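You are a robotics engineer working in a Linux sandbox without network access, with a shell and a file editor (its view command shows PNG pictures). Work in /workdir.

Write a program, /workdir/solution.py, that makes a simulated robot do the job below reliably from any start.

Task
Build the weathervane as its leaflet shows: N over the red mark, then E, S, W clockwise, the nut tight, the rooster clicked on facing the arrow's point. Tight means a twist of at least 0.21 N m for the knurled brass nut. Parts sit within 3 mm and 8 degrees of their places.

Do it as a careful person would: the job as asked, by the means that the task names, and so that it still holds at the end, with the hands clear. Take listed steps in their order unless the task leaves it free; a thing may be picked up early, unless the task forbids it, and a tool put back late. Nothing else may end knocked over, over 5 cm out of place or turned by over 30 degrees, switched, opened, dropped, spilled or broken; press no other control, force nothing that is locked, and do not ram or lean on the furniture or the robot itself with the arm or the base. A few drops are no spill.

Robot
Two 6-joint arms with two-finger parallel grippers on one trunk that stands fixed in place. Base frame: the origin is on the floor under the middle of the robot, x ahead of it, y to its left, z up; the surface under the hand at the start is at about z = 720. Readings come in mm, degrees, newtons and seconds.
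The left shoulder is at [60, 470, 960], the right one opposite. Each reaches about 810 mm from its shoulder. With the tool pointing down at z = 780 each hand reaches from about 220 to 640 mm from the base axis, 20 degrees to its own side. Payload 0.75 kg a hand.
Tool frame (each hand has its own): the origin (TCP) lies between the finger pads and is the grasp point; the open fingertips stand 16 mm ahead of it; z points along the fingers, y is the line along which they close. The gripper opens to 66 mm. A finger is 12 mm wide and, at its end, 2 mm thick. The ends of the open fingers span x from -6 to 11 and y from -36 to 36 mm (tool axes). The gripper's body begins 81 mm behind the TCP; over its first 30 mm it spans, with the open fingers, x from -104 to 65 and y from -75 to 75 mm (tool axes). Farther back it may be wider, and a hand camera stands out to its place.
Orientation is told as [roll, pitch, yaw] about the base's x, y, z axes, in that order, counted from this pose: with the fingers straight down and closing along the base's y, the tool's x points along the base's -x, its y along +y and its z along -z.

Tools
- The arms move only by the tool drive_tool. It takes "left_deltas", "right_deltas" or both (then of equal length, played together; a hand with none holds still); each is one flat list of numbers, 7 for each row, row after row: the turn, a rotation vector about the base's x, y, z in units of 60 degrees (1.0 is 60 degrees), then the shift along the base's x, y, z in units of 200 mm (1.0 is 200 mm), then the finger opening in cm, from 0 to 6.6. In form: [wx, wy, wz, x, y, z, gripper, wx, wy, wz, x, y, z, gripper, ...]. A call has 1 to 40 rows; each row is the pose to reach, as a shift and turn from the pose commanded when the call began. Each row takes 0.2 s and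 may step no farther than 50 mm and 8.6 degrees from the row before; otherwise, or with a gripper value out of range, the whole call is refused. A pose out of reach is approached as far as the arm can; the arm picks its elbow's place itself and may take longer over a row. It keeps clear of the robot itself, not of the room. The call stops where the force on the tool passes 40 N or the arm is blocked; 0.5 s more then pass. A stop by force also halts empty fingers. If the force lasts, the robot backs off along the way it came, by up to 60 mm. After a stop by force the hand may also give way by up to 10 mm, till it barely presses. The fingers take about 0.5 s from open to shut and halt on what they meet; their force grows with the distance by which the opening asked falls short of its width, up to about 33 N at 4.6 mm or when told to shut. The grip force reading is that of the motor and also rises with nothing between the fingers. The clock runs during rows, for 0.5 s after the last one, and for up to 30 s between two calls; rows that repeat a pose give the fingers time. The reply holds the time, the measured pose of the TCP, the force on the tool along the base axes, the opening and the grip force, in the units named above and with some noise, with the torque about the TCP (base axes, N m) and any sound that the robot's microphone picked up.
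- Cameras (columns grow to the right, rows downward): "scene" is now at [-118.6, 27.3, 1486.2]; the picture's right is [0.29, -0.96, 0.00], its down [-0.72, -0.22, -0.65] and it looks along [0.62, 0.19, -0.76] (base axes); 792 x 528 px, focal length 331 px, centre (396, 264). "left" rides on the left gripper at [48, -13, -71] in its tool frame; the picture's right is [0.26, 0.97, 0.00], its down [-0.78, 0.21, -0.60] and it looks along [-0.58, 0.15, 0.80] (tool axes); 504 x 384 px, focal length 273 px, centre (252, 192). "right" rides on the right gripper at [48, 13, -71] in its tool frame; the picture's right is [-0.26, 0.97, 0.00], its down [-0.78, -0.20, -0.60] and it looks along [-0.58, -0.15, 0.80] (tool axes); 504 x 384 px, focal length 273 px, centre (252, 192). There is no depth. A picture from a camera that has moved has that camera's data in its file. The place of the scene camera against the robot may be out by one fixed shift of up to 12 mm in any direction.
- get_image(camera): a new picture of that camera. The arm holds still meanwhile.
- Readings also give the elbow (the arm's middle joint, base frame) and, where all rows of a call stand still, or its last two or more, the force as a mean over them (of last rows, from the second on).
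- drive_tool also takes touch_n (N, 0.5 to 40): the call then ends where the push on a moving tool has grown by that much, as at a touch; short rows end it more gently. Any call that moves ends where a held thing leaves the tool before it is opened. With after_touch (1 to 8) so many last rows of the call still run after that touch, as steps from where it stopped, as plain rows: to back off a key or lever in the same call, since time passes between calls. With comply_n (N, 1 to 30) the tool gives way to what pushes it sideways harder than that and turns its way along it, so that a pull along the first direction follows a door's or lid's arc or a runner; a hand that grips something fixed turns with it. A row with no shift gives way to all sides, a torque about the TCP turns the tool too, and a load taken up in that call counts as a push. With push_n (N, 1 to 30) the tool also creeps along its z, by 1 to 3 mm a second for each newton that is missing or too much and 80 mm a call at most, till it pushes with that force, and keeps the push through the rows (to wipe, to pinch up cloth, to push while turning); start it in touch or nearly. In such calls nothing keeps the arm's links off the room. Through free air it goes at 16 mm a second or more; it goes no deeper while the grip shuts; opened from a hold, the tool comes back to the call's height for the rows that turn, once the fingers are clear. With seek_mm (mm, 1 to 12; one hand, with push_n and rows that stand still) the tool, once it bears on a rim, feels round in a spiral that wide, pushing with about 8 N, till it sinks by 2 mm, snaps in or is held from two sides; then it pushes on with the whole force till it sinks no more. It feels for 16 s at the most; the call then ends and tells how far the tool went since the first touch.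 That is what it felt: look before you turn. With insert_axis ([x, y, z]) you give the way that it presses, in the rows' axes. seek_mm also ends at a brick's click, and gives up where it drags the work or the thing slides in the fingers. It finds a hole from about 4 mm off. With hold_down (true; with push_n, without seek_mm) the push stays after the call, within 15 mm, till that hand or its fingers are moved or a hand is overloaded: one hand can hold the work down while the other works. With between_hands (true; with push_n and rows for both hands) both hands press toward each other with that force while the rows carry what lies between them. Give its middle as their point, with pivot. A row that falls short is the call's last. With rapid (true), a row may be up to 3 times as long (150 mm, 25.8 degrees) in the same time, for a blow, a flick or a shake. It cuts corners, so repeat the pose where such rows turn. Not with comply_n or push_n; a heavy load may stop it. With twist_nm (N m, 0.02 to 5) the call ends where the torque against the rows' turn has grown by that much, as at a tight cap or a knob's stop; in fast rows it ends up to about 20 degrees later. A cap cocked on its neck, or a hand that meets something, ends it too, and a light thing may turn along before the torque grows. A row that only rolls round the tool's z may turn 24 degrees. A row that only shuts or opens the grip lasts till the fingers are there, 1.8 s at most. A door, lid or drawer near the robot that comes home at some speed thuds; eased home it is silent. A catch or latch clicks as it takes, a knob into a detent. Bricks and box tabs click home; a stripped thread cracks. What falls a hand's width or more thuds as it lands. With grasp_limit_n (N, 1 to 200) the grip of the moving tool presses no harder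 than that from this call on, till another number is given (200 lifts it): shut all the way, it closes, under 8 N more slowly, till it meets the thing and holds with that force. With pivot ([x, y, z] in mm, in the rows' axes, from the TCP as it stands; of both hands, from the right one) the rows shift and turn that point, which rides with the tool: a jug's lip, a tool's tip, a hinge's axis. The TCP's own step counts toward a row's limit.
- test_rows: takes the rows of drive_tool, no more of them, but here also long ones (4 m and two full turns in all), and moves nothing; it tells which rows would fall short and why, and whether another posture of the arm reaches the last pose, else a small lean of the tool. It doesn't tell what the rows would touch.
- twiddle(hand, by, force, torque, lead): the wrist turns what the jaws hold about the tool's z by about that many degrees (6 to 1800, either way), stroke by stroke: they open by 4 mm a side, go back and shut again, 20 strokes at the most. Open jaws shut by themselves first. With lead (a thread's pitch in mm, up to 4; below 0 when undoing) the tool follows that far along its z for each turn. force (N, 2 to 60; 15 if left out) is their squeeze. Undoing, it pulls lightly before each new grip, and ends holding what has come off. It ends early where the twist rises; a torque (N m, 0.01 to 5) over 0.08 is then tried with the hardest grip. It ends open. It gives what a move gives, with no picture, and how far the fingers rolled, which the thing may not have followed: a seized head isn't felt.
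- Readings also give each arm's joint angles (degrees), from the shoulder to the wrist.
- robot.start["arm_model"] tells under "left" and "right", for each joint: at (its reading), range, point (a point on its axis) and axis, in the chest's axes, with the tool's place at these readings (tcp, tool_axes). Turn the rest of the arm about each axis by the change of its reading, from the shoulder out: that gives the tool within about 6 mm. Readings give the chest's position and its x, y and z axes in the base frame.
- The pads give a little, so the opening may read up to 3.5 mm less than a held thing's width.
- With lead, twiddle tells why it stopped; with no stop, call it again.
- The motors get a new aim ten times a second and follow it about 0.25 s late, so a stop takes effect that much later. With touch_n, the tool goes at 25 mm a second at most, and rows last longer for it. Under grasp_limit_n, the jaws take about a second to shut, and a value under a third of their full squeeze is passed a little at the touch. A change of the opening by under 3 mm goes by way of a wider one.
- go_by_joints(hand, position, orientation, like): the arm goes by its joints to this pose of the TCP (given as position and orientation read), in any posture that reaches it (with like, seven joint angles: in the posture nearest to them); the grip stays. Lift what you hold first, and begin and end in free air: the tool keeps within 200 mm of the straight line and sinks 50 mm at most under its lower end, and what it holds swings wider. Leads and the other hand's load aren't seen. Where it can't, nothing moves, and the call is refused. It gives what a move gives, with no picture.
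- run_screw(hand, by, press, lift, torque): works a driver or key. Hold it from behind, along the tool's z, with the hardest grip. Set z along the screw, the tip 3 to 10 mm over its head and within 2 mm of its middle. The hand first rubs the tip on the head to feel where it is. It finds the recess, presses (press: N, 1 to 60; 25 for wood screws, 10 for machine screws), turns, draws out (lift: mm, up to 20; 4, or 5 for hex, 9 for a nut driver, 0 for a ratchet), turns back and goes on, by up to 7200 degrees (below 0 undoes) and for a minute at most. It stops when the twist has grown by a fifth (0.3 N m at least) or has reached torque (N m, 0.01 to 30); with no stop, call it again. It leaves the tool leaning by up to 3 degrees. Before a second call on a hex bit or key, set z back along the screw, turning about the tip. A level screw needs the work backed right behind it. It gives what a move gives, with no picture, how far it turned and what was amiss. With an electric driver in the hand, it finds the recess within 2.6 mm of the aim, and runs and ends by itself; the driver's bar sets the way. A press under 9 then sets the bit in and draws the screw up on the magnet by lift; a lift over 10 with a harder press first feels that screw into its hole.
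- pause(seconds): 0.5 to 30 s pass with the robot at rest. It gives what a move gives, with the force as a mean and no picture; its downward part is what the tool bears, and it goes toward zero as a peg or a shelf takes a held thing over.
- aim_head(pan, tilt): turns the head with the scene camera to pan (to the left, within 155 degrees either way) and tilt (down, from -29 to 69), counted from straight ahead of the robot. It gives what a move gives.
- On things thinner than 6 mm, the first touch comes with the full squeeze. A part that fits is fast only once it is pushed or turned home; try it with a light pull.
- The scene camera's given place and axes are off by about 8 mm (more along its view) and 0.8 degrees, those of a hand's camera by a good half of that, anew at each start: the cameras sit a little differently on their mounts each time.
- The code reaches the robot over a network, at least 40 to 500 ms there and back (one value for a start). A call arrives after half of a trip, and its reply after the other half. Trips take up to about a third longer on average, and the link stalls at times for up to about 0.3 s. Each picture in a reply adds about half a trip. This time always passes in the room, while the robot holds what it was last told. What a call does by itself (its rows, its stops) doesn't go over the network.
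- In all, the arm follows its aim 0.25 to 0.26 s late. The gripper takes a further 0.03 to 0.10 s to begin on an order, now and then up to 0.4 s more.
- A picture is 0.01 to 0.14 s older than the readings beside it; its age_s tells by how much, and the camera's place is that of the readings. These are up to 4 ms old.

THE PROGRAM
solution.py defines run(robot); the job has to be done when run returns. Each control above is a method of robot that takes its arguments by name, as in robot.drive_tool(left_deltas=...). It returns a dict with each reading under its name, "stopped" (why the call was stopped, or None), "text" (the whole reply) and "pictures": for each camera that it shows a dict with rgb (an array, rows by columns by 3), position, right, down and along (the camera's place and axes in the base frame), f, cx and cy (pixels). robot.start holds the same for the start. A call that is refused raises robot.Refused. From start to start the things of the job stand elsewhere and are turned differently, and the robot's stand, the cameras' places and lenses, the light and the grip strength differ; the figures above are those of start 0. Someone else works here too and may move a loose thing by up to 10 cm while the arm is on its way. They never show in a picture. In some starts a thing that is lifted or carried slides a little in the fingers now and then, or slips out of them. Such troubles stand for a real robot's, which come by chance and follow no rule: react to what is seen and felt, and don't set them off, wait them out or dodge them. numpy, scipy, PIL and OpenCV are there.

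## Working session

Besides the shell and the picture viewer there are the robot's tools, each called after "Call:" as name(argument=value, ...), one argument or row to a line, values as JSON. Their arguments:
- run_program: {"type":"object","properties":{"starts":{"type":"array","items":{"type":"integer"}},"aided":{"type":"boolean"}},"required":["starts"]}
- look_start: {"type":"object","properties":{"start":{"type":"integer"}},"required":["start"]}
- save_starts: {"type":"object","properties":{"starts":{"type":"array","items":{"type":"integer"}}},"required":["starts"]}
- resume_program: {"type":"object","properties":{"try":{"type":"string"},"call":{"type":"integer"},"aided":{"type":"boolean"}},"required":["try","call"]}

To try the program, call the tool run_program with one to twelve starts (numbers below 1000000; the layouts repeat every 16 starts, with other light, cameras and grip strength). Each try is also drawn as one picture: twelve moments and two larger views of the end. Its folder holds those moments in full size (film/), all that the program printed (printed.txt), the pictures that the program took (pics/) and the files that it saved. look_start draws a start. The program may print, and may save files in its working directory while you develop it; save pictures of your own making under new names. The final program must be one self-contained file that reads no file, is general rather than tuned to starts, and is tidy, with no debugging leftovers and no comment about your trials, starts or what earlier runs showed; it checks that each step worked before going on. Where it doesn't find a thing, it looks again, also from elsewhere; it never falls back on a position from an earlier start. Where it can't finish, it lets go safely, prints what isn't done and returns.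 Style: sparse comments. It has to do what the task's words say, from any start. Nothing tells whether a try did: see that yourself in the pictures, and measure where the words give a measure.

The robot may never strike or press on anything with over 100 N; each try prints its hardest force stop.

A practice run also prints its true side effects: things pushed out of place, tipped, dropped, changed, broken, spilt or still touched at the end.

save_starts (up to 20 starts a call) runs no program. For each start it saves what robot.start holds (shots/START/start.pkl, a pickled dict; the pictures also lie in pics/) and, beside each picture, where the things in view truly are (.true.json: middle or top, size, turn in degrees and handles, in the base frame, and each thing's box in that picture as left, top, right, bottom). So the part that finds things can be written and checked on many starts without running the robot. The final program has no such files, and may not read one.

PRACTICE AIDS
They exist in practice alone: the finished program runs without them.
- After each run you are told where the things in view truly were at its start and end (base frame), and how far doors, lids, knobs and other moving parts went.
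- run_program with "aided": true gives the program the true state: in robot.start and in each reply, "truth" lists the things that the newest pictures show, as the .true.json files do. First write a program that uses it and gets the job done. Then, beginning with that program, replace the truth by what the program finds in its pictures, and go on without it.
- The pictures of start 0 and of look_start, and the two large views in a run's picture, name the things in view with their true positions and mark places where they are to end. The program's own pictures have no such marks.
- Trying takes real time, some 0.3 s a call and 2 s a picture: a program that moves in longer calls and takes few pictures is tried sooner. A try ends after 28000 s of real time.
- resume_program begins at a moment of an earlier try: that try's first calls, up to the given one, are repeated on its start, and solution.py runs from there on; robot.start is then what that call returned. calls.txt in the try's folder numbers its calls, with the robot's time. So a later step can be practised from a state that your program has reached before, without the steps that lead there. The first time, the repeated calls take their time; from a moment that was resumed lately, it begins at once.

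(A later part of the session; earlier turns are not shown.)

```bash
cd /workdir/dev; cat p0*.py p5*.py p6*.py
```

```text
import math
from contextlib import suppress
from functools import cache, partial
from itertools import cycle, islice, product

import cv2
import numpy as np
from scipy.optimize import linear_sum_assignment
from scipy.sparse.csgraph import dijkstra
from scipy.spatial import cKDTree
from scipy.spatial.transform import Rotation

DEG = np.pi / 180
UP = np.array([0.0, 0.0, 1.0])


def unit(v):
    v = np.asarray(v, float)
    return v / (np.linalg.norm(v, axis=-1, keepdims=True) + 1e-12)


def wrap(angle, period=360.0):
    return (angle + period / 2) % period - period / 2


def rot(v):
    return cv2.Rodrigues(np.asarray(v, float))[0]


def rotvec(R):
    return Rotation.from_matrix(R[:3, :3]).as_rotvec()


def frame(p=(0, 0, 0), R=None):
    T = np.eye(4)
    T[:3, 3] = p
    if R is not None:
        T[:3, :3] = R
    return T


def shift(x, y, z):
    return frame((x, y, z))


def rx(angle):
    c, s = math.cos(angle * DEG), math.sin(angle * DEG)
    return np.array([[1, 0, 0, 0], [0, c, -s, 0], [0, s, c, 0], [0, 0, 0, 1]])


def ry(angle):
    c, s = math.cos(angle * DEG), math.sin(angle * DEG)
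    return np.array([[c, 0, s, 0], [0, 1, 0, 0], [-s, 0, c, 0], [0, 0, 0, 1]])


def rz(angle):
    c, s = math.cos(angle * DEG), math.sin(angle * DEG)
    return np.array([[c, -s, 0, 0], [s, c, 0, 0], [0, 0, 1, 0], [0, 0, 0, 1]])


def inv(T):
    return frame(-T[:3, :3].T @ T[:3, 3], T[:3, :3].T)


def apply(T, points):
    return np.asarray(points, float) @ T[:3, :3].T + T[:3, 3]


def twist(d):
    return frame(d[:3], rot(d[3:]))


def untwist(T):
    return np.r_[T[:3, 3], rotvec(T)]


def apart(a, b):
    """Distance (mm) and angle (degrees) between two poses."""
    cosine = ((a[:3, :3] * b[:3, :3]).sum() - 1) / 2
    return np.linalg.norm(a[:3, 3] - b[:3, 3]), math.degrees(math.acos(min(1, max(-1, cosine))))


def blend(a, b, count):
    turn, way = rotvec(inv(a) @ b), b[:3, 3] - a[:3, 3]
    return [frame(a[:3, 3] + way * t, a[:3, :3] @ rot(turn * t)) for t in np.arange(1, count + 1) / count]


def adjoint(T):
    """Carries a small motion (shift, turn) from the frame T into its parent."""
    R, A = T[:3, :3], np.zeros((6, 6))
    A[:3, :3] = A[3:, 3:] = R
    x, y, z = T[:3, 3]
    A[:3, 3:] = np.array([[0, -z, y], [z, 0, -x], [-y, x, 0]]) @ R
    return A


def heading(T):
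    return np.degrees(np.arctan2(T[1, 0] - T[0, 1], T[0, 0] + T[1, 1]))


def lean(T):
    return np.degrees(np.arccos(np.clip(T[2, 2], -1, 1)))


def spread(xy, z, tilt, yaw):
    return np.diag(np.array([xy, xy, z, tilt * DEG, tilt * DEG, yaw * DEG]) ** 2)


# ---------------------------------------------------------------- one arm

OPEN = 66.0
FLEX = spread(0.45, 0.45, 0.12, 0.12)
FRICTION = np.array([0.17, 1.1, 0.42, 0.13, 0.22, 0.2])
SOFTNESS = np.array([0.0, 0.2, 0.09, 0.4, 0.2, 0.0])
MASSES = ((1, 0.79, (20, 0, 207)), (2, 0.32, (105, 0, 0)), (3, 0.41, (-50, 0, 0)), (4, 0.12, (46, 0, 0)), (5, 0.6, (100, 0, 10)))


class Trouble(Exception):
    """A step didn't work out."""


def sag(q):
    """How far the arm's own weight bends each joint, in degrees."""
    frames = links(q)
    rates, torque = joint_rates(frames) / DEG, np.zeros(6)
    for link, mass, centre in MASSES:
        x, y, _ = apply(frames[link], centre)
        torque[:link + 1] -= (mass * 9.81e-3 * (rates[2] + rates[3] * y - rates[4] * x))[:link + 1]
    return SOFTNESS * torque


class Arm:
    def __init__(self, rig, side):
        self.rig, self.side, self.sign = rig, side, SIDES[side]
        self.mirror = np.array([-1, 1, 1, -1, 1, -1]) if side == "left" else np.ones(6)
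        self.origin = shift(60, 470 * self.sign, 960)
        start = rig.robot.start
        self.mount = inv(self.reading(start)) @ camera_pose(start["pictures"][side])
        self.stand = Node(rig.belief, rig.trunk, self.origin, spread(3, 2, 0.3, 0.1))
        self.joints = Joints(rig.belief, self.stand)
        self.flange = Node(rig.belief, self.joints, np.eye(4), spread(1, 1, 0.25, 0.25))
        self.tool = Node(rig.belief, self.flange, np.eye(4), FLEX)
        self.camera = Node(rig.belief, self.tool, self.mount, spread(3, 4.5, 0.5, 0.5))
        self.home = np.array([-20.0 * self.sign, -25, 100, 0, 85, -20.0 * self.sign])
        self.asked = self.opening = self.gripped = OPEN
        self.way, self.bias, self.band = np.zeros(6), np.zeros(6), FRICTION.copy()
        self.aim = self.wanted = self.held = self.plan = self.stopped = None
        self.overlap, self.difference = 0.05 * np.eye(6), np.zeros((6, 2))
        self.note(start)

    def reading(self, reply):
        roll, pitch, yaw = reply[self.side + "_orientation"]
        return shift(*reply[self.side + "_position"]) @ rz(yaw) @ ry(pitch) @ rx(roll) @ ry(180)

    def note(self, reply):
        self.reply, self.opening = reply, reply[self.side + "_opening"]
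        read = self.reading(reply)
        way, turn = (np.c_[np.eye(3), read[:3, :3]] @ np.linalg.solve(self.overlap, self.difference)).T
        told = frame(read[:3, 3] + way, rot(turn) @ read[:3, :3])
        self.note_pose(told, np.delete(reply[self.side + "_joint angles"], 2) * self.mirror, 0.05)

    def note_picture(self, view):
        """Takes the pose from a picture's data, and learns how the readings differ from that."""
        told, read = view.told @ inv(self.mount), self.reading(self.reply)
        rates = np.c_[np.eye(3), read[:3, :3]]
        self.overlap += rates.T @ rates
        self.difference += rates.T @ np.c_[(told - read)[:3, 3], rotvec(told @ inv(read))]
        self.note_pose(told, self.q, 0.3)

    def note_pose(self, told, q, doubt):
        """Joint angles from the tool's pose, which is read more finely than they are."""
        weights = np.array([1, 1, 1, 1500, 1500, 1500]) / 0.05
        guess = q
        for _ in range(2):
            frames = links(q)
            A = adjoint(inv(frames[-1])) @ joint_rates(frames) * weights[:, None]
            miss = untwist(inv(self.origin @ frames[-1]) @ told) * weights
            q = q + np.linalg.solve(A.T @ A + np.eye(6) / doubt ** 2, A.T @ miss + (guess - q) / doubt ** 2)
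        self.tool.fade(np.exp(-np.linalg.norm(q - self.joints.q) / 25), FLEX)
        self.joints.read(q)

    @property
    def q(self):
        return self.joints.q

    def frames(self, q):
        """Where the links and the tool truly are at these readings."""
        stand = self.stand.pose()
        frames = [stand @ T for T in links(q + self.joints.offsets)]
        return frames[:6] + [frames[6] @ self.flange.local @ self.tool.local]

    def solve(self, tools):
        """The joint readings at which the tool truly has these poses; NaN where out of reach."""
        q = joints_for(inv(self.stand.pose()) @ np.asarray(tools) @ inv(self.flange.local @ self.tool.local)) - self.joints.offsets
        return np.where(((q > LOW) & (q < HIGH)).all(-1, keepdims=True), q, np.nan)

    def line(self, poses, step):
        """Joint angles along straight lines through the poses, or None if the arm can't keep to them."""
        tools = [poses[0]]
        for a, b in zip(poses, poses[1:]):
            distance, angle = apart(a, b)
            tools += blend(a, b, int(max(distance / step, angle / 4)) + 1)
        path = self.solve(tools)
        return path if (np.abs(np.diff(path, axis=0)) < 8 + step).all() else None

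    def skin(self, frames, opening):
        fingers = [FINGER_SKIN[s] + (0, s * opening / 2, 0) for s in (-1, 1)]
        return np.r_[apply(frames[6], np.concatenate(fingers + [BODY_SKIN[self.sign]])), apply(frames[2], LIMB_SKIN)]

    def solids(self, q=None):
        frames = self.frames(self.q if q is None else q)
        fingers = [(shapes[s], frames[6] @ shift(0, s * self.opening / 2, 0)) for shapes in (FINGERS, KNUCKLES) for s in (-1, 1)]
        return fingers + [(HOUSING, frames[6]), (LIMB, frames[2])]

    def anchor(self):
        """Commands the present pose outright, so that the commanded pose is known again."""
        self.aim = self.origin @ links(self.q - sag(self.q))[-1]
        angles = Rotation.from_matrix((self.aim @ ry(180))[:3, :3]).as_euler("xyz", degrees=True)
        self.way[:], self.bias[:], self.wanted = 0, 0, self.q
        try:
            self.rig.call("go_by_joints", hand=self.side, position=self.aim[:3, 3].tolist(), orientation=angles.tolist(),
                          like=[float(a) for a in self.reply[self.side + "_joint angles"]])
        except Trouble:
            self.aim = self.reading(self.reply)

    def send(self, aims, **options):
        for k in range(0, len(aims), 40):
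            rows = [np.r_[rotvec(T @ inv(self.aim)) / DEG / 60, (T - self.aim)[:3, 3] / 200, self.asked / 10] for T in aims[k:k + 40]]
            reply = self.rig.call("drive_tool", **{self.side + "_deltas": np.ravel(rows).tolist()}, **options)
            self.aim, self.stopped = aims[k + len(rows) - 1], reply["stopped"]
            short = self.stopped or "out of reach" in reply["text"]
            if short:
                self.anchor()
            self.check_hold()
            if short:
                return False
        return True

    def check_hold(self):
        if self.held and self.opening < self.gripped - max(2.5, 0.25 * self.gripped):
            part, self.held = self.held, None
            part.lose()
            raise Trouble("the %s slipped out of the %s hand" % (part.name, self.side))

    def follow(self, path, free=True, hold=1, **options):
        """Drives through joint angles, commanding beyond them by each joint's sag and friction."""
        aims, q = [self.aim], self.q if free else self.wanted
        for goal in path:
            self.way = np.clip(self.way + (goal - q) / 0.06, -1, 1)
            self.bias *= np.exp(-np.linalg.norm(goal - q) / 60)
            aim = self.origin @ links(goal - sag(goal) - self.bias + self.band * self.way)[-1]
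            distance, angle = apart(aims[-1], aim)
            aims += blend(aims[-1], aim, int(max(distance / 48, angle / 8.3)) + 1)
            q = goal
        self.wanted = q
        if not self.send(aims[1:] + aims[-1:] * hold, **options):
            return False
        if free:
            miss = np.clip(self.q - q, -0.6, 0.6)
            self.bias += 0.5 * miss
            self.band = np.clip(self.band - 0.12 * miss * self.way, 0.7 * FRICTION, 1.4 * FRICTION)
        return True

    def swing(self, waypoints):
        path = [self.q]
        for q in waypoints:
            tools = [links(p)[-1] for p in np.linspace(path[-1], q, 7)]
            count = 6 * max(max(d / 32, a / 7) for d, a in map(apart, tools, tools[1:]))
            count = max(count, abs(q[2] - path[-1][2]) / 2.5 * (min(q[2], path[-1][2]) < 42))
            path += [*np.linspace(path[-1], q, int(max(count, np.abs(q - path[-1]).max() / 9)) + 2)[1:], q]
        return self.follow(path[1:-1])

    def slide(self, *poses, step=8.0, free=True):
        path = self.line([self.frames(self.q if free else self.wanted)[6], *poses], step)
        return path is not None and self.follow(path[1:], free)

    def settle(self, tool, point=(0, 0, 0), level=0.4, upright=1.5, tries=5):
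        """Brings a point of the tool's frame to its place, mainly by the joints that stick least."""
        tolerance = np.array([level, level, upright, 1.0 * DEG, 1.0 * DEG, 1.0 * DEG])
        effort = np.array([1.0, 0.12, 0.2, 0.5, 1.0, 1.0])
        for _ in range(tries):
            frames = self.frames(self.q)
            here = apply(frames[6], point)
            miss = np.r_[apply(tool, point) - here, rotvec(tool @ inv(frames[6]))] / tolerance
            if max(np.hypot(*miss[:2]), np.abs(miss[2:]).max()) < 1:
                return True
            A, ease = adjoint(shift(*-here)) @ joint_rates(frames) / tolerance[:, None], effort
            damping = 0.35 / max(1, abs(miss[2]) / 2) ** 2 * np.eye(6)
            for _ in range(3):
                step = ease * np.linalg.solve((A * ease).T @ (A * ease) + damping, (A * ease).T @ miss)
                ease = np.where((step * self.way < 0) & (FRICTION > 0.4), 0.3 * effort, ease)
            step[1:3] *= np.abs(step[1:3]) > np.where(step * self.way < 0, 0.15, 0.03)[1:3]
            self.way[1:3] *= np.where(step[1:3], 1, 0.6)
            if np.abs(step).max() > 12 or not self.follow([self.q + step], hold=4):
                break
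        return False

    def press(self, force, **options):
        """Lets the robot push the tool straight down by feel; rows that stand still keep it at that."""
        rows = [0, 0, 0, 0, 0, 0, self.asked / 10] * 2
        reply = self.rig.call("drive_tool", **{self.side + "_deltas": rows}, push_n=force, insert_axis=[0, 0, -1], **options)
        self.anchor()
        self.check_hold()

    def relax(self):
        """Stops pushing: commands the pose at which the arm now stands."""
        self.way[:] = 0
        self.follow([self.q])

    def grip(self, opening):
        self.asked = float(np.clip(opening, 0, OPEN))
        self.send([self.aim] * 2)


# ---------------------------------------------------------------- both arms among the parts

SURE, CLEAR = 0.42, 0.6
FIT_NOISE, ROUGH_NOISE = spread(0.15, 0.2, 0.2, 0.2), spread(0.8, 0.8, 0.6, 1.5)
SIGHT = unit((0.0, 0.25, 1.0))
LOOKOUTS = np.array([pointing(bearing, tilt, roll) for bearing in range(0, 360, 15) for tilt in range(0, 76, 15)
                     for roll in ((0, 180, 90, -90) if tilt else (0,))])
SWEEP = np.array([1, 1, 0.8, 0.4, 0.4, 0.2])
DETOURS = ((50, 0, 0), (110, 0, 0), (0, 50, 0), (0, 120, 0), (0, 220, 30), (70, 90, 0), (0, 30, 90), (0, 150, 120))


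class Part(Node):
    def __init__(self, belief, name):
        super().__init__(belief, None, np.eye(4), np.zeros((6, 6)))
        self.name, self.shape = name, SHAPES[name]
        self.known = self.built = self.lost = False

    def set(self, parent, local, covariance):
        self.put(parent, local, covariance)
        self.known = True

    def lose(self):
        self.attach(None)
        self.known, self.built, self.lost = False, False, True


class Room:
    """What one arm has to keep clear of, as things stand now or in a scene (poses by name)."""

    def __init__(self, rig, arm, scene=None, others=(None,)):
        self.arm = arm
        things = [(UNSEEN, rig.parts["board"].pose(), 0)] if rig.searching else []
        scene = scene or {p.name: p.pose() for p in rig.known() if not p.rides(arm.tool)}
        things += [(SHAPES[name], pose, 0) for name, pose in scene.items()]
        things += [(TRUNK_PLATE, np.eye(4), 5), (CLUTTER, scene["board"], 0)]
        things += [(shape, pose, 15) for q in others for shape, pose in rig.other(arm).solids(q)]
        self.things = [(shape, inv(pose), extra) for shape, pose, extra in things]
        corners = [(apply(pose, shape.corners), extra) for shape, pose, extra in things]
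        self.low = np.array([c.min(0) - extra for c, extra in corners])
        self.high = np.array([c.max(0) + extra for c, extra in corners])

    def gap(self, points, limit):
        low, high = points.min(0), points.max(0)
        limit = min(limit, low[2] - TABLE)
        for k in np.flatnonzero(((low < self.high + limit) & (high > self.low - limit)).all(1)):
            shape, back, extra = self.things[k]
            limit = shape.gap(apply(back, points), limit + extra) - extra
        return limit

    def arm_gap(self, q, opening, limit, load=None):
        frames = self.arm.frames(q)
        limit = self.gap(self.arm.skin(frames, opening), limit)
        return limit if load is None else self.gap(apply(frames[6], load), limit)

    def route(self, goal, margin):
        """Postures by way of which the arm gets to the goal with the margin kept, or None."""
        arm = self.arm
        load = None if arm.held is None else apply(arm.held.local, arm.held.shape.points[::3])
        opening = max(arm.opening, arm.asked)
        ends = [(arm.frames(q)[6], self.arm_gap(q, opening, margin + 2, load)) for q in (arm.q, goal)]

        def clear(q):
            tool = arm.frames(q)[6]
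            need = min(margin, *(gap - 2 + margin / 150 * apart(tool, end)[0] for end, gap in ends))
            return self.arm_gap(q, opening, need, load) > need - 0.01

        stops = [arm.q, goal, arm.home]
        for q, (tool, _) in zip(stops[:2], ends):
            inward = unit((arm.origin - tool)[:3, 3] * (1, 1, 0))
            stops += [q - lift * np.eye(6)[1] for lift in (8, 18, 30, 45)]
            stops += list(arm.solve([shift(*inward * home) @ raised(backed(tool, back), up) for back, up, home in DETOURS]))
        stops = np.array(stops[:2] + [q for q in stops[2:] if strain(q) < np.inf])
        lengths = np.linalg.norm((stops[:, None] - stops) * SWEEP, axis=2)
        costs, passed = lengths + 6, set()
        while True:
            before, chain = dijkstra(costs, indices=0, return_predecessors=True)[1], [1]
            while chain[-1] > 0:
                chain.append(before[chain[-1]])
            if chain[-1] < 0:
                return None
            for a, b in set(zip(chain, chain[1:])) - passed:
                way = np.linspace(stops[a], stops[b], int(lengths[a, b] / 2.5) + 3)
                if not all(clear(q) for k in (2, 0, 1, 3) for q in way[k::4]):
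                    costs[a, b] = costs[b, a] = np.inf
                    break
                passed.add((a, b))
            else:
                return list(stops[chain[-2::-1]])


class Rig:
    def __init__(self, robot):
        self.robot, self.belief = robot, Belief()
        self.trunk = Node(self.belief, None, np.eye(4), spread(0.01, 5, 0.3, 0.01))
        self.arms = [Arm(self, side) for side in SIDES]
        self.parts = {name: Part(self.belief, name) for name in SHAPES}
        self.searching, self.heard = False, ""

    def call(self, name, **arguments):
        try:
            reply = getattr(self.robot, name)(**arguments)
        except self.robot.Refused as refusal:
            raise Trouble("%s was refused: %s" % (name, refusal)) from None
        self.heard += " ".join(line for line in reply["text"].splitlines() if line.startswith("heard"))
        for arm in self.arms:
            arm.note(reply)
        return reply

    def other(self, arm):
        return self.arms[arm is self.arms[0]]

    def known(self):
        return [part for part in self.parts.values() if part.known]

    def scene(self):
        return {part.name: part.pose() for part in self.known()}

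    def covers(self, camera, *but):
        back = inv(camera)
        things = [(p.shape, p.pose(), 0.0 if p.name == "board" else 0.6) for p in self.known() if p not in but]
        things += [(shape, pose, 1.2) for arm in self.arms for shape, pose in arm.solids()]
        return [(shape, back @ pose, margin) for shape, pose, margin in things]

    def snap(self, arm):
        view = View(self.robot.get_image(camera=arm.side)["pictures"][arm.side])
        arm.note_picture(view)
        return view

    def fit(self, camera, view, part, least=SURE, share=0.0, doubt=None, shape=None, noise=FIT_NOISE, but=()):
        """Fits a part (or a shape in its frame) near where it is expected, and believes a good enough fit.

        If it fits much better when the doubt is added, it has shifted by that much.
        """
        shape = shape or part.shape
        centred = adjoint(shift(*shape.points.mean(0)))
        noise = centred @ noise @ centred.T
        prior, covariance = self.belief.predict(camera, part)
        covers = self.covers(camera.pose(), part, *but)
        found = measure(view, shape, prior, covariance + noise, covers)
        if found is None or found.trace.share < share:
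            return None
        if doubt is not None and found.score < 0.8:
            far = measure(view, shape, prior, covariance + noise + doubt, covers)
            if far and far.score > max(found.score + 0.07, 0.5) and far.trace.length > 0.7 * found.trace.length:
                part.loosen(doubt)
                found = far
        if found.score > least:
            self.belief.observe(camera, part, found, noise)
        return found

    def stack(self):
        """The names of the parts that are on the base and can hardly move against it."""
        return tuple(name for name in STACK if self.parts[name].built and name != "nut")

    def fit_vane(self, camera, view, least=0.5, share=0.3, doubt=None):
        """Fits the base together with its stack, which is hard to mistake even from far off."""
        return self.fit(camera, view, self.parts["base"], least, share, doubt, assembly(self.stack()), ROUGH_NOISE,
                        [self.parts[name] for name in self.stack()])

    def fit_fingers(self, arm, view):
        fingers = Shape([FINGERS[s].solids[0] + (0, s * arm.opening / 2, 0) for s in (-1, 1)],
                        [(WINDOWS[s] + (0, s * arm.opening / 2, 0), (0, -s, 0)) for s in (-1, 1)], 1.0)
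        prior, covariance = self.belief.predict(arm.camera, arm.tool)
        found = measure(view, fingers, prior, covariance + 4 * FIT_NOISE)
        if found and found.score > 0.5:
            self.belief.observe(arm.camera, arm.tool, found, 4 * FIT_NOISE)
        return found

    def travel(self, arm, goal):
        """Swings the arm to a posture, around whatever stands in the way."""
        if np.isnan(goal).any():
            raise Trouble("the %s arm can't reach there" % arm.side)
        for _ in range(3):
            room = Room(self, arm)
            way = room.route(goal, 30) or room.route(goal, 15) or room.route(goal, 5)
            if way is None:
                raise Trouble("the %s arm has no clear way" % arm.side)
            if arm.swing(way):
                return
            if arm.stopped:
                break
        raise Trouble("the %s arm was stopped on its way" % arm.side)

    def park(self, arm):
        if np.abs(arm.q - arm.home).max() > 5:
            self.travel(arm, arm.home)

    def viewpoints(self, arm, points, distances, wish, but=(), others=(None,)):
        """Postures from which the hand's camera sees the points, best first; wish rates lines of sight."""
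        room, mount = Room(self, arm, others=others), arm.camera.local
        sights = np.tile(LOOKOUTS[:, :3, :3] @ mount[:3, :3] @ SIGHT, (len(distances), 1))
        rank = np.repeat(np.arange(len(distances)), len(LOOKOUTS))
        eyes = np.mean(points, 0) - np.array(distances)[rank, None] * sights
        tools = np.tile(LOOKOUTS, (len(distances), 1, 1))
        tools[:, :3, 3] = eyes - tools[:, :3, :3] @ mount[:3, 3]
        postures = arm.solve(tools)
        costs = 0.4 * strain(postures) + wish(sights) + 0.7 * rank + np.nan_to_num(np.abs(postures - arm.q).max(1)) / 150
        things = [(p.shape, inv(p.pose())) for p in self.known() if p not in but]
        things += [(shape, inv(pose)) for shape, pose in self.other(arm).solids()]
        checked = np.zeros(len(costs), bool)
        while np.isfinite(costs.min()):
            k = costs.argmin()
            if checked[k]:
                costs[k] = np.inf
                yield postures[k]
            elif room.arm_gap(postures[k], OPEN, 22) < 22:
                costs[k] = np.inf
            else:
                hidden = np.any([shape.hides(apply(back, eyes[k]), apply(back, points), -0.3) for shape, back in things], 0)
                costs[k], checked[k] = costs[k] + 6 * hidden.mean(), True

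    def face(self, arm, *arguments, **options):
        """Brings the hand's camera to the best viewpoint that it can get to."""
        arm.asked = OPEN
        for q in islice(self.viewpoints(arm, *arguments, **options), 4):
            way = Room(self, arm).route(q, 25)
            if way:
                return arm.swing(way)
        return False
```

```bash
cd /workdir/dev; cat p7*.py
```

```text
# ---------------------------------------------------------------- choosing grips and places

PAD = np.array([2.5, 0.0, 9.0])
FLIP, ACROSS, QUARTERS, ROUND = (0, 180), (90, 270), (0, 90, 180, 270), tuple(range(0, 360, 15))
HOLDS = {
    # where the pads go (x, z), the part's width there, its turns against the hand, a cost
    "base": [(0, 47, 7.8, QUARTERS, 0), (0, 65, 7.8, QUARTERS, 1.5)],
    "cupola": [(0, 34, 56, QUARTERS, 0)],
    "roof": [(0, 30, 22, QUARTERS, 0)],
    "large ball": [(0, 16, 36, ROUND, 0), (0, 18.5, 36, ROUND, 4)],
    "cross": [(0, 16.5, 24, QUARTERS, 0)],
    "small ball": [(0, 12, 27, ROUND, 0), (0, 14.5, 27, ROUND, 4)],
    "nut": [(0, 11, 27.5, ROUND, 0), (0, 15, 27.5, ROUND, 4)],
    "N": [(0, 37, 5, FLIP, 0), (0, 41, 27, ACROSS, 3)],
    "E": [(0, 37, 5, FLIP, 0), (0, 47, 24.4, ACROSS, 3)],
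    "S": [(0, 37, 5, FLIP, 0), (0, 43, 26, ACROSS, 4)],
    "W": [(0, 37, 5, FLIP, 0), (0, 49, 37.4, ACROSS, 3)],
    "arrow": [(0, 13, 18, (0, 15, -15, 30, -30, 180, 165, 195, 150, 210), 0), (0, 32.5, 5.5, ROUND, 4)]
             + [(x, 19, 5, FLIP, 2 + abs(x) / 25) for x in (-50, -25, 25, 50, 72)],
    "rooster": [(0, 48, 6.5, FLIP, 0), (0, 58, 6.5, FLIP, 1.5)],
}
# for parts that lie flat: the height and width at which the fingertips take them, and half their thickness
FLAT_HOLDS = {"arrow": (8, 17.7, 8.85), "rooster": (11, 15.7, 7.85)} | dict.fromkeys(LETTERS, (15.5, 27.8, 2.35))
TUMBLES = {"cupola": (90,), "roof": (129, 180), "large ball": (50, 90), "small ball": (50, 90), "cross": (180,),
           "nut": (50, 90, 180)} | dict.fromkeys(FLAT_HOLDS, (90, -90))
SYMMETRY = {name: HOLDS[name][0][3] for name in ("cupola", "roof", "large ball", "cross", "small ball", "nut", "W")} | {"block": FLIP}
STACK = {"cupola": 20, "roof": 72, "large ball": 106, "cross": 134, "small ball": 150, "nut": 170}
NUT_LOOSE, ARROW_SEAT, ROOSTER_SEAT, PIN, TAB = 176.0, 188.0, 23.0, 11.0, 12.0
SLOTS = {name: rz(turn) @ shift(SLOT_RADIUS, 0, 16 - TAB) @ rz(facing)
         for name, turn, facing in zip(LETTERS, (-90, 180, 90, 0), (180, 180, 0, 0))}
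ORDER = [*STACK, *LETTERS, "arrow", "rooster"]
BULK = {"base": [(57, 57, 0, 20), (4, 4, 0, 205)], "cupola": [(28, 28, 20, 72)], "roof": [(36, 36, 72, 85), (18, 18, 85, 106)],
        "large ball": [(17, 17, 106, 134)], "cross": [(77, 7, 134, 150)], "W": [(83, 3, 150, 188)]}
RELAY = 6.0


def alike(name, pose):
    """The poses in which the part looks the same as in this one."""
    return pose @ np.array([rz(turn) for turn in SYMMETRY.get(name, (0,))])


def needs(name):
    """The parts that have to be on before this one."""
    return list(STACK) if name in LETTERS else ORDER[:ORDER.index(name)]


def place(name):
    """Where the leaflet shows a part, seen from the base."""
    if name in LETTERS:
        return raised(SLOTS[name], STACK["cross"])
    return shift(0, 0, STACK.get(name, ARROW_SEAT + ROOSTER_SEAT * (name == "rooster")))


@cache
def assembly(names):
    """The base with these parts in their places, as one shape."""
    solids = [apply(place(name), solid) for name in names for solid in SHAPES[name].solids]
    return Shape(UNMARKED.solids + solids, step=2.0) if names else UNMARKED


def attitudes(name, tilts, step):
    """Poses in which the part rests on the plane z = 0, tipped over by each of the tilts and turned in steps."""
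    shape, turns, poses = SHAPES[name], SYMMETRY.get(name), []
    for tilt in tilts:
        middle, corners = apply(rx(tilt), shape.middle), apply(rx(tilt), shape.corners)
        rest = shift(*-middle[:2] * bool(tilt), -corners[:, 2].min()) @ rx(tilt)
        poses += [rz(yaw) @ rest for yaw in np.arange(0, turns[1] if turns and tilt % 180 == 0 else 360, step)]
    return poses


def seat(name, scene):
    """Where a part has to go, given how the part that carries it stands."""
    if name in LETTERS:
        return scene["cross"] @ rz(90 * round(wrap(heading(scene["base"]) - heading(scene["cross"])) / 90)) @ SLOTS[name]
    return raised(scene["arrow"], ROOSTER_SEAT) if name == "rooster" else scene["base"] @ place(name)


def gates(name):
    """The heights over its place at which a part meets something that it has to slip onto or into."""
    if name in LETTERS or name == "rooster":
        return [PIN if name == "rooster" else TAB]
    height = place(name)[2, 3]
    return [top - height for top in (ROD_TOP, LEDGE) if top > height]


def without(scene, name):
    return {other: pose for other, pose in scene.items() if other != name}


def foreseen(scene, site, name):
    """The scene with the base on the site and everything mounted that comes before this part."""
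    return {**scene, "base": site, **{done: site @ place(done) for done in ORDER[:ORDER.index(name)]}}


def over_nut(base, height, turn=0.0):
    """The tool's pose that holds the nut from above with its bottom at this height."""
    return base @ raised(rz(turn), height + 11 + PAD[2]) @ ry(180)


class Plan:
    """One way to take a part and bring it to a goal; grip is the tool's pose in the part's frame."""

    def __init__(self, arm, grip, width, goal):
        self.arm, self.grip, self.width, self.goal = arm, grip, width, goal
        self.opening = min(OPEN, width + 13)


@cache
def grips_for(name):
    """All the tool poses in which the part can be held, with their widths and costs."""
    rows = []
    for x, z, width, turns, cost in HOLDS[name]:
        fingers = np.concatenate([FINGER_SKIN[s] + (0, s * (width / 2 + 0.8), 0) for s in (-1, 1)])
        for turn, tilt in product(turns, range(-80, 81, 5)):
            inset = 12 * np.sign(tilt) * (name == "cupola")
            grip = shift(x, 0, z) @ rz(turn) @ shift(-inset, 0, 0) @ pointing(0, tilt) @ shift(*-PAD)
            if SHAPES[name].gap(apply(grip, fingers), 1) > 0:
                rows.append((grip, width, cost + (tilt / 40) ** 2 + 0.3 * (tilt < 0)))
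    for turn, tilt in product(ACROSS if name in FLAT_HOLDS else (), [*range(-90, -44, 5), *range(45, 91, 5)]):
        z, width, half = FLAT_HOLDS[name]
        grip = shift(0, 0, z) @ rz(turn) @ pointing(0, tilt) @ shift(*-PAD)
        side = np.sign(grip[1, 2])
        beyond = (side * apply(grip, FINGERS[1].corners)[:, 1]).max() - half + 1.3
        rows.append((shift(0, -side * max(beyond, 0), 0) @ grip, width, 9 + ((90 - abs(tilt)) / 30) ** 2))
    return [np.array(column) for column in zip(*rows)]


def awkward(arm, tools, rise=30):
    lowest = (tools[..., 2, :3] @ HOUSING.solids[0][1].T).min(-1) + tools[..., 2, 3]
    return np.where(lowest > TABLE, strain(arm.solve([tools, backed(tools, 45), raised(tools, rise)])).max(0), np.inf)


class Planner:
    """Searches arms, grips and goals for the least awkward way that is in reach and clear."""

    def __init__(self, rig, name, scene, rise=30):
        self.arms, self.name, self.start, self.rise, self.memo = rig.arms, name, scene[name], rise, {}
        self.rooms = {arm: Room(rig, arm, without(scene, name), others=()) for arm in rig.arms}
        self.grips, self.widths, self.costs = grips_for(name)

    def tight(self, arm, tools, opening, part_pose=None):
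        """A cost for how closely the hand passes things along a line of tool poses."""
        path = arm.line(tools, 16)
        if path is None:
            return np.inf
        gap, room, count = 14, self.rooms[arm], 2 * len(FINGER_SKIN[1])
        for q in path:
            points = arm.skin(arm.frames(q), opening)
            gap = min(gap, room.gap(points[count:], gap + 2) - 2)
            gap = min(gap, 4 * room.gap(points[:count], 4)) if gap >= 3 else gap
            if part_pose is not None and gap >= 3:
                points, shape = apply(inv(part_pose), points), SHAPES[self.name]
                gap = min(gap, shape.gap(points[count:], gap), 8 * shape.gap(points[:count], 2))
            if gap < 3:
                return np.inf
        return ((14 - gap) / 6) ** 2 + 0.3 * strain(path).max()

    def end_cost(self, plan, taking):
        """A cost for coming to the part with open fingers and lifting it, or for lowering it and leaving."""
        pose, rise = (self.start, 30) if taking else (plan.goal, self.rise)
        arm, tool = plan.arm, pose @ plan.grip
        key = arm, plan.width, (tool[:3].round(2) + 0.0).tobytes()
        if key not in self.memo:
            cost = self.tight(arm, [tool, backed(tool, 45)], plan.opening, pose)
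            self.memo[key] = cost if cost == np.inf else cost + self.tight(arm, [tool, raised(tool, rise)], plan.width)
        return self.memo[key]

    def best(self, goals, most=30.0, extra=0.0):
        """The cheapest plan to any of the goals (poses of the part), or None."""
        costs = np.array([self.costs + awkward(arm, self.start @ self.grips) + awkward(arm, goals[:, None] @ self.grips, self.rise)
                          for arm in self.arms])
        costs += np.reshape(extra, (-1, 1))
        stage = np.zeros(costs.shape, int)
        while costs.min() < most:
            a, g, k = np.unravel_index(costs.argmin(), costs.shape)
            plan = Plan(self.arms[a], self.grips[k], self.widths[k], goals[g])
            if stage[a, g, k] == 2:
                plan.cost = costs[a, g, k]
                return plan
            entries = (a, g, k) if stage[a, g, k] else (a, slice(None), k)
            costs[entries] += self.end_cost(plan, not stage[a, g, k]) - 0.3
            stage[entries] += 1
        return None


def mounting(rig, name, scene, most=30.0):
    """The arrow may go on pointing any way, as it can be turned on its pin afterwards."""
    planner, goal = Planner(rig, name, scene, gates(name)[0] + 20), seat(name, scene)
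    if name == "arrow":
        return planner.best(np.array([goal @ rz(turn) for turn in ROUND]), most, 3.5 * np.sign(ROUND))
    return planner.best(alike(name, goal), most)


def crowding(name, points):
    """A cost for a hand's points, seen from the base, coming near what is mounted before this part."""
    before = ORDER[:ORDER.index(name)] + ["base"]
    x, y, z = np.abs(points[..., 0]), np.abs(points[..., 1]), points[..., 2]
    far, near = np.maximum(x, y), np.minimum(x, y)
    gap = np.min([np.maximum(np.maximum(far - a, near - b), np.maximum(low - z, z - high)).min(-1, initial=99)
                  for part in BULK if part in before for a, b, low, high in BULK[part]], 0)
    return np.where(gap < 4, np.inf, (np.maximum(16 - gap, 0) / 6) ** 2)


def outlook(rig, name, scene, sites):
    """For each site of the base, roughly what it would cost to mount the part from where it lies."""
    planner = Planner(rig, name, {other: pose for other, pose in scene.items() if other not in ["base"] + ORDER[:ORDER.index(name)]})
    seats, backs, least = alike(name, place(name)), np.linalg.inv(sites), np.full(len(sites), np.inf)
    seats = seats[::len(seats) // 6 or 1]
    for arm in rig.arms:
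        hand = np.concatenate([BODY_SKIN[arm.sign][::3], *(FINGER_SKIN[s][::8] + (0, 12 * s, 0) for s in (-1, 1))])
        hand = np.r_[hand, hand - (0, 0, 45)]
        costs = planner.costs + awkward(arm, planner.start @ planner.grips)
        picks = np.argsort(costs)[:(costs < (14 if name in LETTERS else RELAY)).sum()]
        for k in picks[::len(picks) // 20 or 1]:
            grip = planner.grips[k]
            cost = costs[k] + planner.end_cost(Plan(arm, grip, planner.widths[k], None), True)
            cost += crowding(name, apply(seats[0] @ grip, hand[:len(hand) // 2])) if name in LETTERS else 0
            if cost < np.inf:
                cost = cost + awkward(arm, sites[:, None] @ seats @ grip, gates(name)[0] + 20).min(1)
                better, points = cost < least, apply(planner.start @ grip, hand)
                points = points[points[:, 2] < sites[0, 2, 3] + ROD_TOP + 15]
                cost = cost[better] + crowding(name, points @ backs[better, :3, :3].swapaxes(1, 2) + backs[better, None, :3, 3])
                least[better] = np.minimum(least[better], cost)
    return least


def board_spots(board, xs, ys):
    return apply(board, [(x, y, BOARD_TOP) for x in xs for y in ys])


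def holder_points(board):
    return apply(board, np.concatenate([rect(28, 16, 21, x, y) for x, y in HOLDERS]))


def slab_gap(start, site, points):
    """How near the base's slab comes to the points while it slides to the site."""
    return min(np.abs(apply(inv(pose), points)[:, :2]).max(1).min() for pose in blend(start, site, 8)) - 57


def in_the_way(scene, site, name):
    points, base = apply(scene[name], SHAPES[name].points[::6]), scene["base"]
    return site is not base and slab_gap(base, site, points) < min(15, slab_gap(base, base, points) - 1)


def rate_sites(rig, scene):
    """Poses that the base can be slid to, and roughly what the job would cost there."""
    base, board = scene["base"], scene["board"]
    loose = [name for name in ORDER if name in scene]
    spots = np.array([frame(p, base[:3, :3]) for p in [base[:3, 3], *board_spots(board, range(-180, 181, 20), range(-80, 81, 20))]])
    reach = np.min([strain(arm.solve(over_nut(spots, NUT_LOOSE + 35, turn))) for arm in rig.arms for turn in QUARTERS], 0)
    sites, costs = [], []
    for k, turn in product(np.flatnonzero(reach < 1.5), range(-60, 61, 15)):
        site = spots[k] @ rz(turn) if k or turn else base
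        edge = (np.abs(apply(inv(board) @ site, rect(114, 114, 0))[:, :2]) - (270, 140)).max()
        if site is base or (edge < 12 and slab_gap(base, site, holder_points(board)) > 15):
            near = [name for name in loose if apart(scene[name], blend(base, site, 2)[0])[0] < 110 + SHAPES[name].radius + apart(base, site)[0] / 2]
            moved = [name for name in near if in_the_way(scene, site, name)]
            if len(moved) < 3:
                sites.append((site, moved))
                costs.append(3 * reach[k] + apart(base, site)[0] / 100 + abs(turn) / 90 + 2 * (site is not base))
    for name in set(loose) - {"arrow"} if sites else ():
        direct = np.minimum(outlook(rig, name, scene, np.array([site for site, _ in sites])), 30 if name in LETTERS else RELAY + 2)
        costs += np.where([name in moved for _, moved in sites], RELAY + 2, direct)
    return [site for site, _ in sites], np.array(costs)


def free_poses(name, scene, site, tilts=(0,)):
    """Poses on the board in which the part would rest clear of everything, with their costs."""
    shape, rests = SHAPES[name], attitudes(name, tilts, 15 if SYMMETRY.get(name) is QUARTERS and not any(tilts) else 30)
    others = [apply(pose, SHAPES[other].points[::5]) for other, pose in scene.items() if other not in (name, "board")]
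    others += [holder_points(scene["board"])] + [apply(pose, SHAPES["base"].points[::12]) for pose in blend(scene["base"], site, 4)]
    tree = cKDTree(np.concatenate(others)[:, :2])
    poses = np.array([frame(p) @ rest for p in board_spots(scene["board"], range(-225, 226, 25), range(-100, 101, 25)) for rest in rests])
    outline = shape.points[::len(shape.points) // 40]
    gaps = tree.query(outline @ poses[:, :2, :3].swapaxes(1, 2) + poses[:, None, :2, 3])[0].min(1)
    distances = np.linalg.norm(poses[:, :2, 3] - site[:2, 3], axis=1)
    fine = (gaps > 20) & (distances > 100)
    return poses[fine], (np.maximum(50 - gaps, 0) / 20)[fine] ** 2 + (np.maximum(180 - distances, 0) / 35)[fine] ** 2


def holder_poses(board):
    return np.array([board @ shift(x, y, BOARD_TOP) @ rz(turn) for x, y in HOLDERS for turn in FLIP])


def resting_places(name, scene, site, lying):
    """Where the part can be put upright (a letter: in a free holder), or also lying, with the costs."""
    tilts = [0] * (name not in LETTERS) + [tilt for tilt in TUMBLES[name] if lying and tilt not in (50, 180)]
    poses, costs = free_poses(name, scene, site, tilts) if tilts else (np.zeros((0, 4, 4)), np.zeros(0))
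    holders = [pose for pose in holder_poses(scene["board"])
               if name in LETTERS and all(apart(pose, scene[other])[0] > 20 for other in scene if other != name)]
    return np.r_[poses, np.reshape(holders, (-1, 4, 4))], np.r_[costs + 8 * (poses[:, 2, 2] < 0.9), np.zeros(len(holders))]


def putting_down(rig, arm, scene):
    """A plan that puts down what the hand holds, or None."""
    name, grip = arm.held.name, inv(arm.held.local)
    poses, costs = resting_places(name, scene, scene["base"], False)
    poses, planner = alike(name, poses[:, None]).reshape(-1, 4, 4), Planner(rig, name, scene)
    costs = np.repeat(costs, len(SYMMETRY.get(name, (0,)))) + awkward(arm, poses @ grip)
    plans = [Plan(arm, grip, arm.plan.width, poses[k]) for k in np.argsort(costs)[:200:1 + len(costs) // 500] if costs[k] < np.inf]
    return next((plan for plan in plans if planner.end_cost(plan, False) < np.inf), None)


def hindrance(rig, name, scene, site, poses):
    """For each pose of the part, a cost for standing where the hands pass with the parts that come before it."""
    lanes, outline = [np.zeros((1, 3))], SHAPES[name].points[::len(SHAPES[name].points) // 60]
    for other in needs(name):
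        plan = other in scene and not rig.parts[other].built and mounting(rig, other, foreseen(without(scene, name), site, other), 16)
        for pose, back in product((scene[other], plan.goal), (0, 45)) if plan else ():
            lanes.append(plan.arm.skin(plan.arm.frames(plan.arm.solve(backed(pose @ plan.grip, back))), plan.opening))
    gaps = cKDTree(np.concatenate(lanes)).query(outline @ poses[:, :3, :3].swapaxes(1, 2) + poses[:, None, :3, 3], distance_upper_bound=30)[0]
    return (np.maximum(30 - gaps.min(1), 0) / 7) ** 2


def staging(rig, name, scene, site):
    """A plan that sets the part down on a spot from which it can be mounted on the site, or None."""
    lying, planner = lean(scene[name]) > 25, Planner(rig, name, scene)
    poses, costs = resting_places(name, scene, site, lying)
    if not len(poses):
        return None
    grips, _, prices = (column[::7 if SYMMETRY.get(name) is ROUND else 2] for column in grips_for(name))
    first, second = [], []
    for arm in rig.arms:
        there = np.array([prices + awkward(arm, pose @ grips) for pose in poses])
        leaving = awkward(arm, alike(name, scene[name])[:, None] @ grips).min(0)
        arriving = awkward(arm, alike(name, site @ place(name))[:, None] @ grips, gates(name)[0] + 20).min(0)
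        first.append((there + leaving).min(1))
        second.append((there + arriving).min(1))
    costs += np.min(first, 0) + 1.5 * np.min(second, 0) + hindrance(rig, name, scene, site, poses)
    for _ in range(14):
        if costs.min() < np.inf:
            pose = poses[costs.argmin()]
            plan = planner.best(alike(name, pose), 16 + 20 * lying)
            if plan and mounting(rig, name, {**foreseen(scene, site, name), name: pose}, 30 if lying or name in LETTERS else RELAY):
                return plan
            similar = (poses[:, :3, :3] * pose[:3, :3]).sum((1, 2)) > 2.6
            costs += 4 * similar * (np.linalg.norm(poses[:, :2, 3] - pose[:2, 3], axis=1) < 40)
    return None


def shoving(rig, name, scene, goal):
    """A plan that slides or turns a part to the goal without lifting it, or None."""
    plan = Planner(rig, name, scene, 10).best(goal[None])
    poses = [scene[name], *blend(scene[name], goal, 6)]
    return plan if plan and plan.arm.line([pose @ plan.grip for pose in poses], 16) is not None else None


def obstacle(rig, name, scene):
    """The name of a loose part that keeps the hands from mounting this one, or None."""
    others = [other for other in ORDER if other in scene and other != name and not rig.parts[other].built]
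    others.sort(key=lambda other: min(apart(scene[other], scene[end])[0] for end in (name, "base")))
    for other in others[:5]:
        rest = without(scene, other)
        if (mounting(rig, name, rest) or staging(rig, name, rest, scene["base"])) and staging(rig, other, scene, scene["base"]):
            return other
    return None


def easiest_letter(rig, names, scene):
    plans = [(mounting(rig, name, scene), name) for name in names]
    return min(plans, key=lambda option: option[0].cost if option[0] else np.inf)


def rehearse(rig, scene, site):
    """What building on the site would cost, and which parts would first have to be set elsewhere."""
    scene, relays = dict(scene), []
    cleared = {name: pose for name, pose in scene.items() if name not in ORDER or not in_the_way(scene, site, name)}
    if site is not scene["base"] and not shoving(rig, "base", cleared, site):
        return 2000, []
    cost, ahead, letters = 0.0, foreseen(scene, site, "N"), [name for name in LETTERS if name in scene]
    while letters:
        plan, name = easiest_letter(rig, letters, ahead)
        if plan is None and (len(letters) > 1 or not staging(rig, name, ahead, site)):
            return 1000 + 100 * len(letters), []
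        cost += plan.cost + 3 * max(0, plan.cost - RELAY) if plan else 35
        ahead[name] = site @ place(name)
        letters.remove(name)
    for name in sorted(set(ORDER) & set(scene) - set(LETTERS), key=lambda name: (name != "cross", ORDER.index(name))):
        blocking = in_the_way(scene, site, name)
        plan = None if blocking else mounting(rig, name, foreseen(scene, site, name), 16)
        relay = staging(rig, name, scene, site) if plan is None or plan.cost > RELAY + 3 or lean(scene[name]) > 25 else None
        if relay:
            scene[name] = relay.goal
            relays.append(name)
        cost += RELAY + 2 if relay else plan.cost if plan else 2000 if blocking else 100
    return cost, relays


def choose_site(rig, scene):
    """Where on the board to build, so that the arms can do every step, and which parts to move first."""
    (sites, costs), tried = rate_sites(rig, scene), []
    while len(tried) < min(len(sites), 14) and (len(tried) < 2 or min(tried)[0] > 45 + 3 * len(tried)):
        k = costs.argmin()
        cost, relays = rehearse(rig, scene, sites[k])
        tried.append((cost + 2 * (sites[k] is not scene["base"]), k, relays))
        costs += [8 * math.exp(-(d / 35) ** 2 - (a / 25) ** 2) for d, a in (apart(sites[k], site) for site in sites)]
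    cost, k, relays = min(tried, default=(np.inf, None, []))
    return (sites[k], relays) if cost < 2000 else (scene["base"], [])
```

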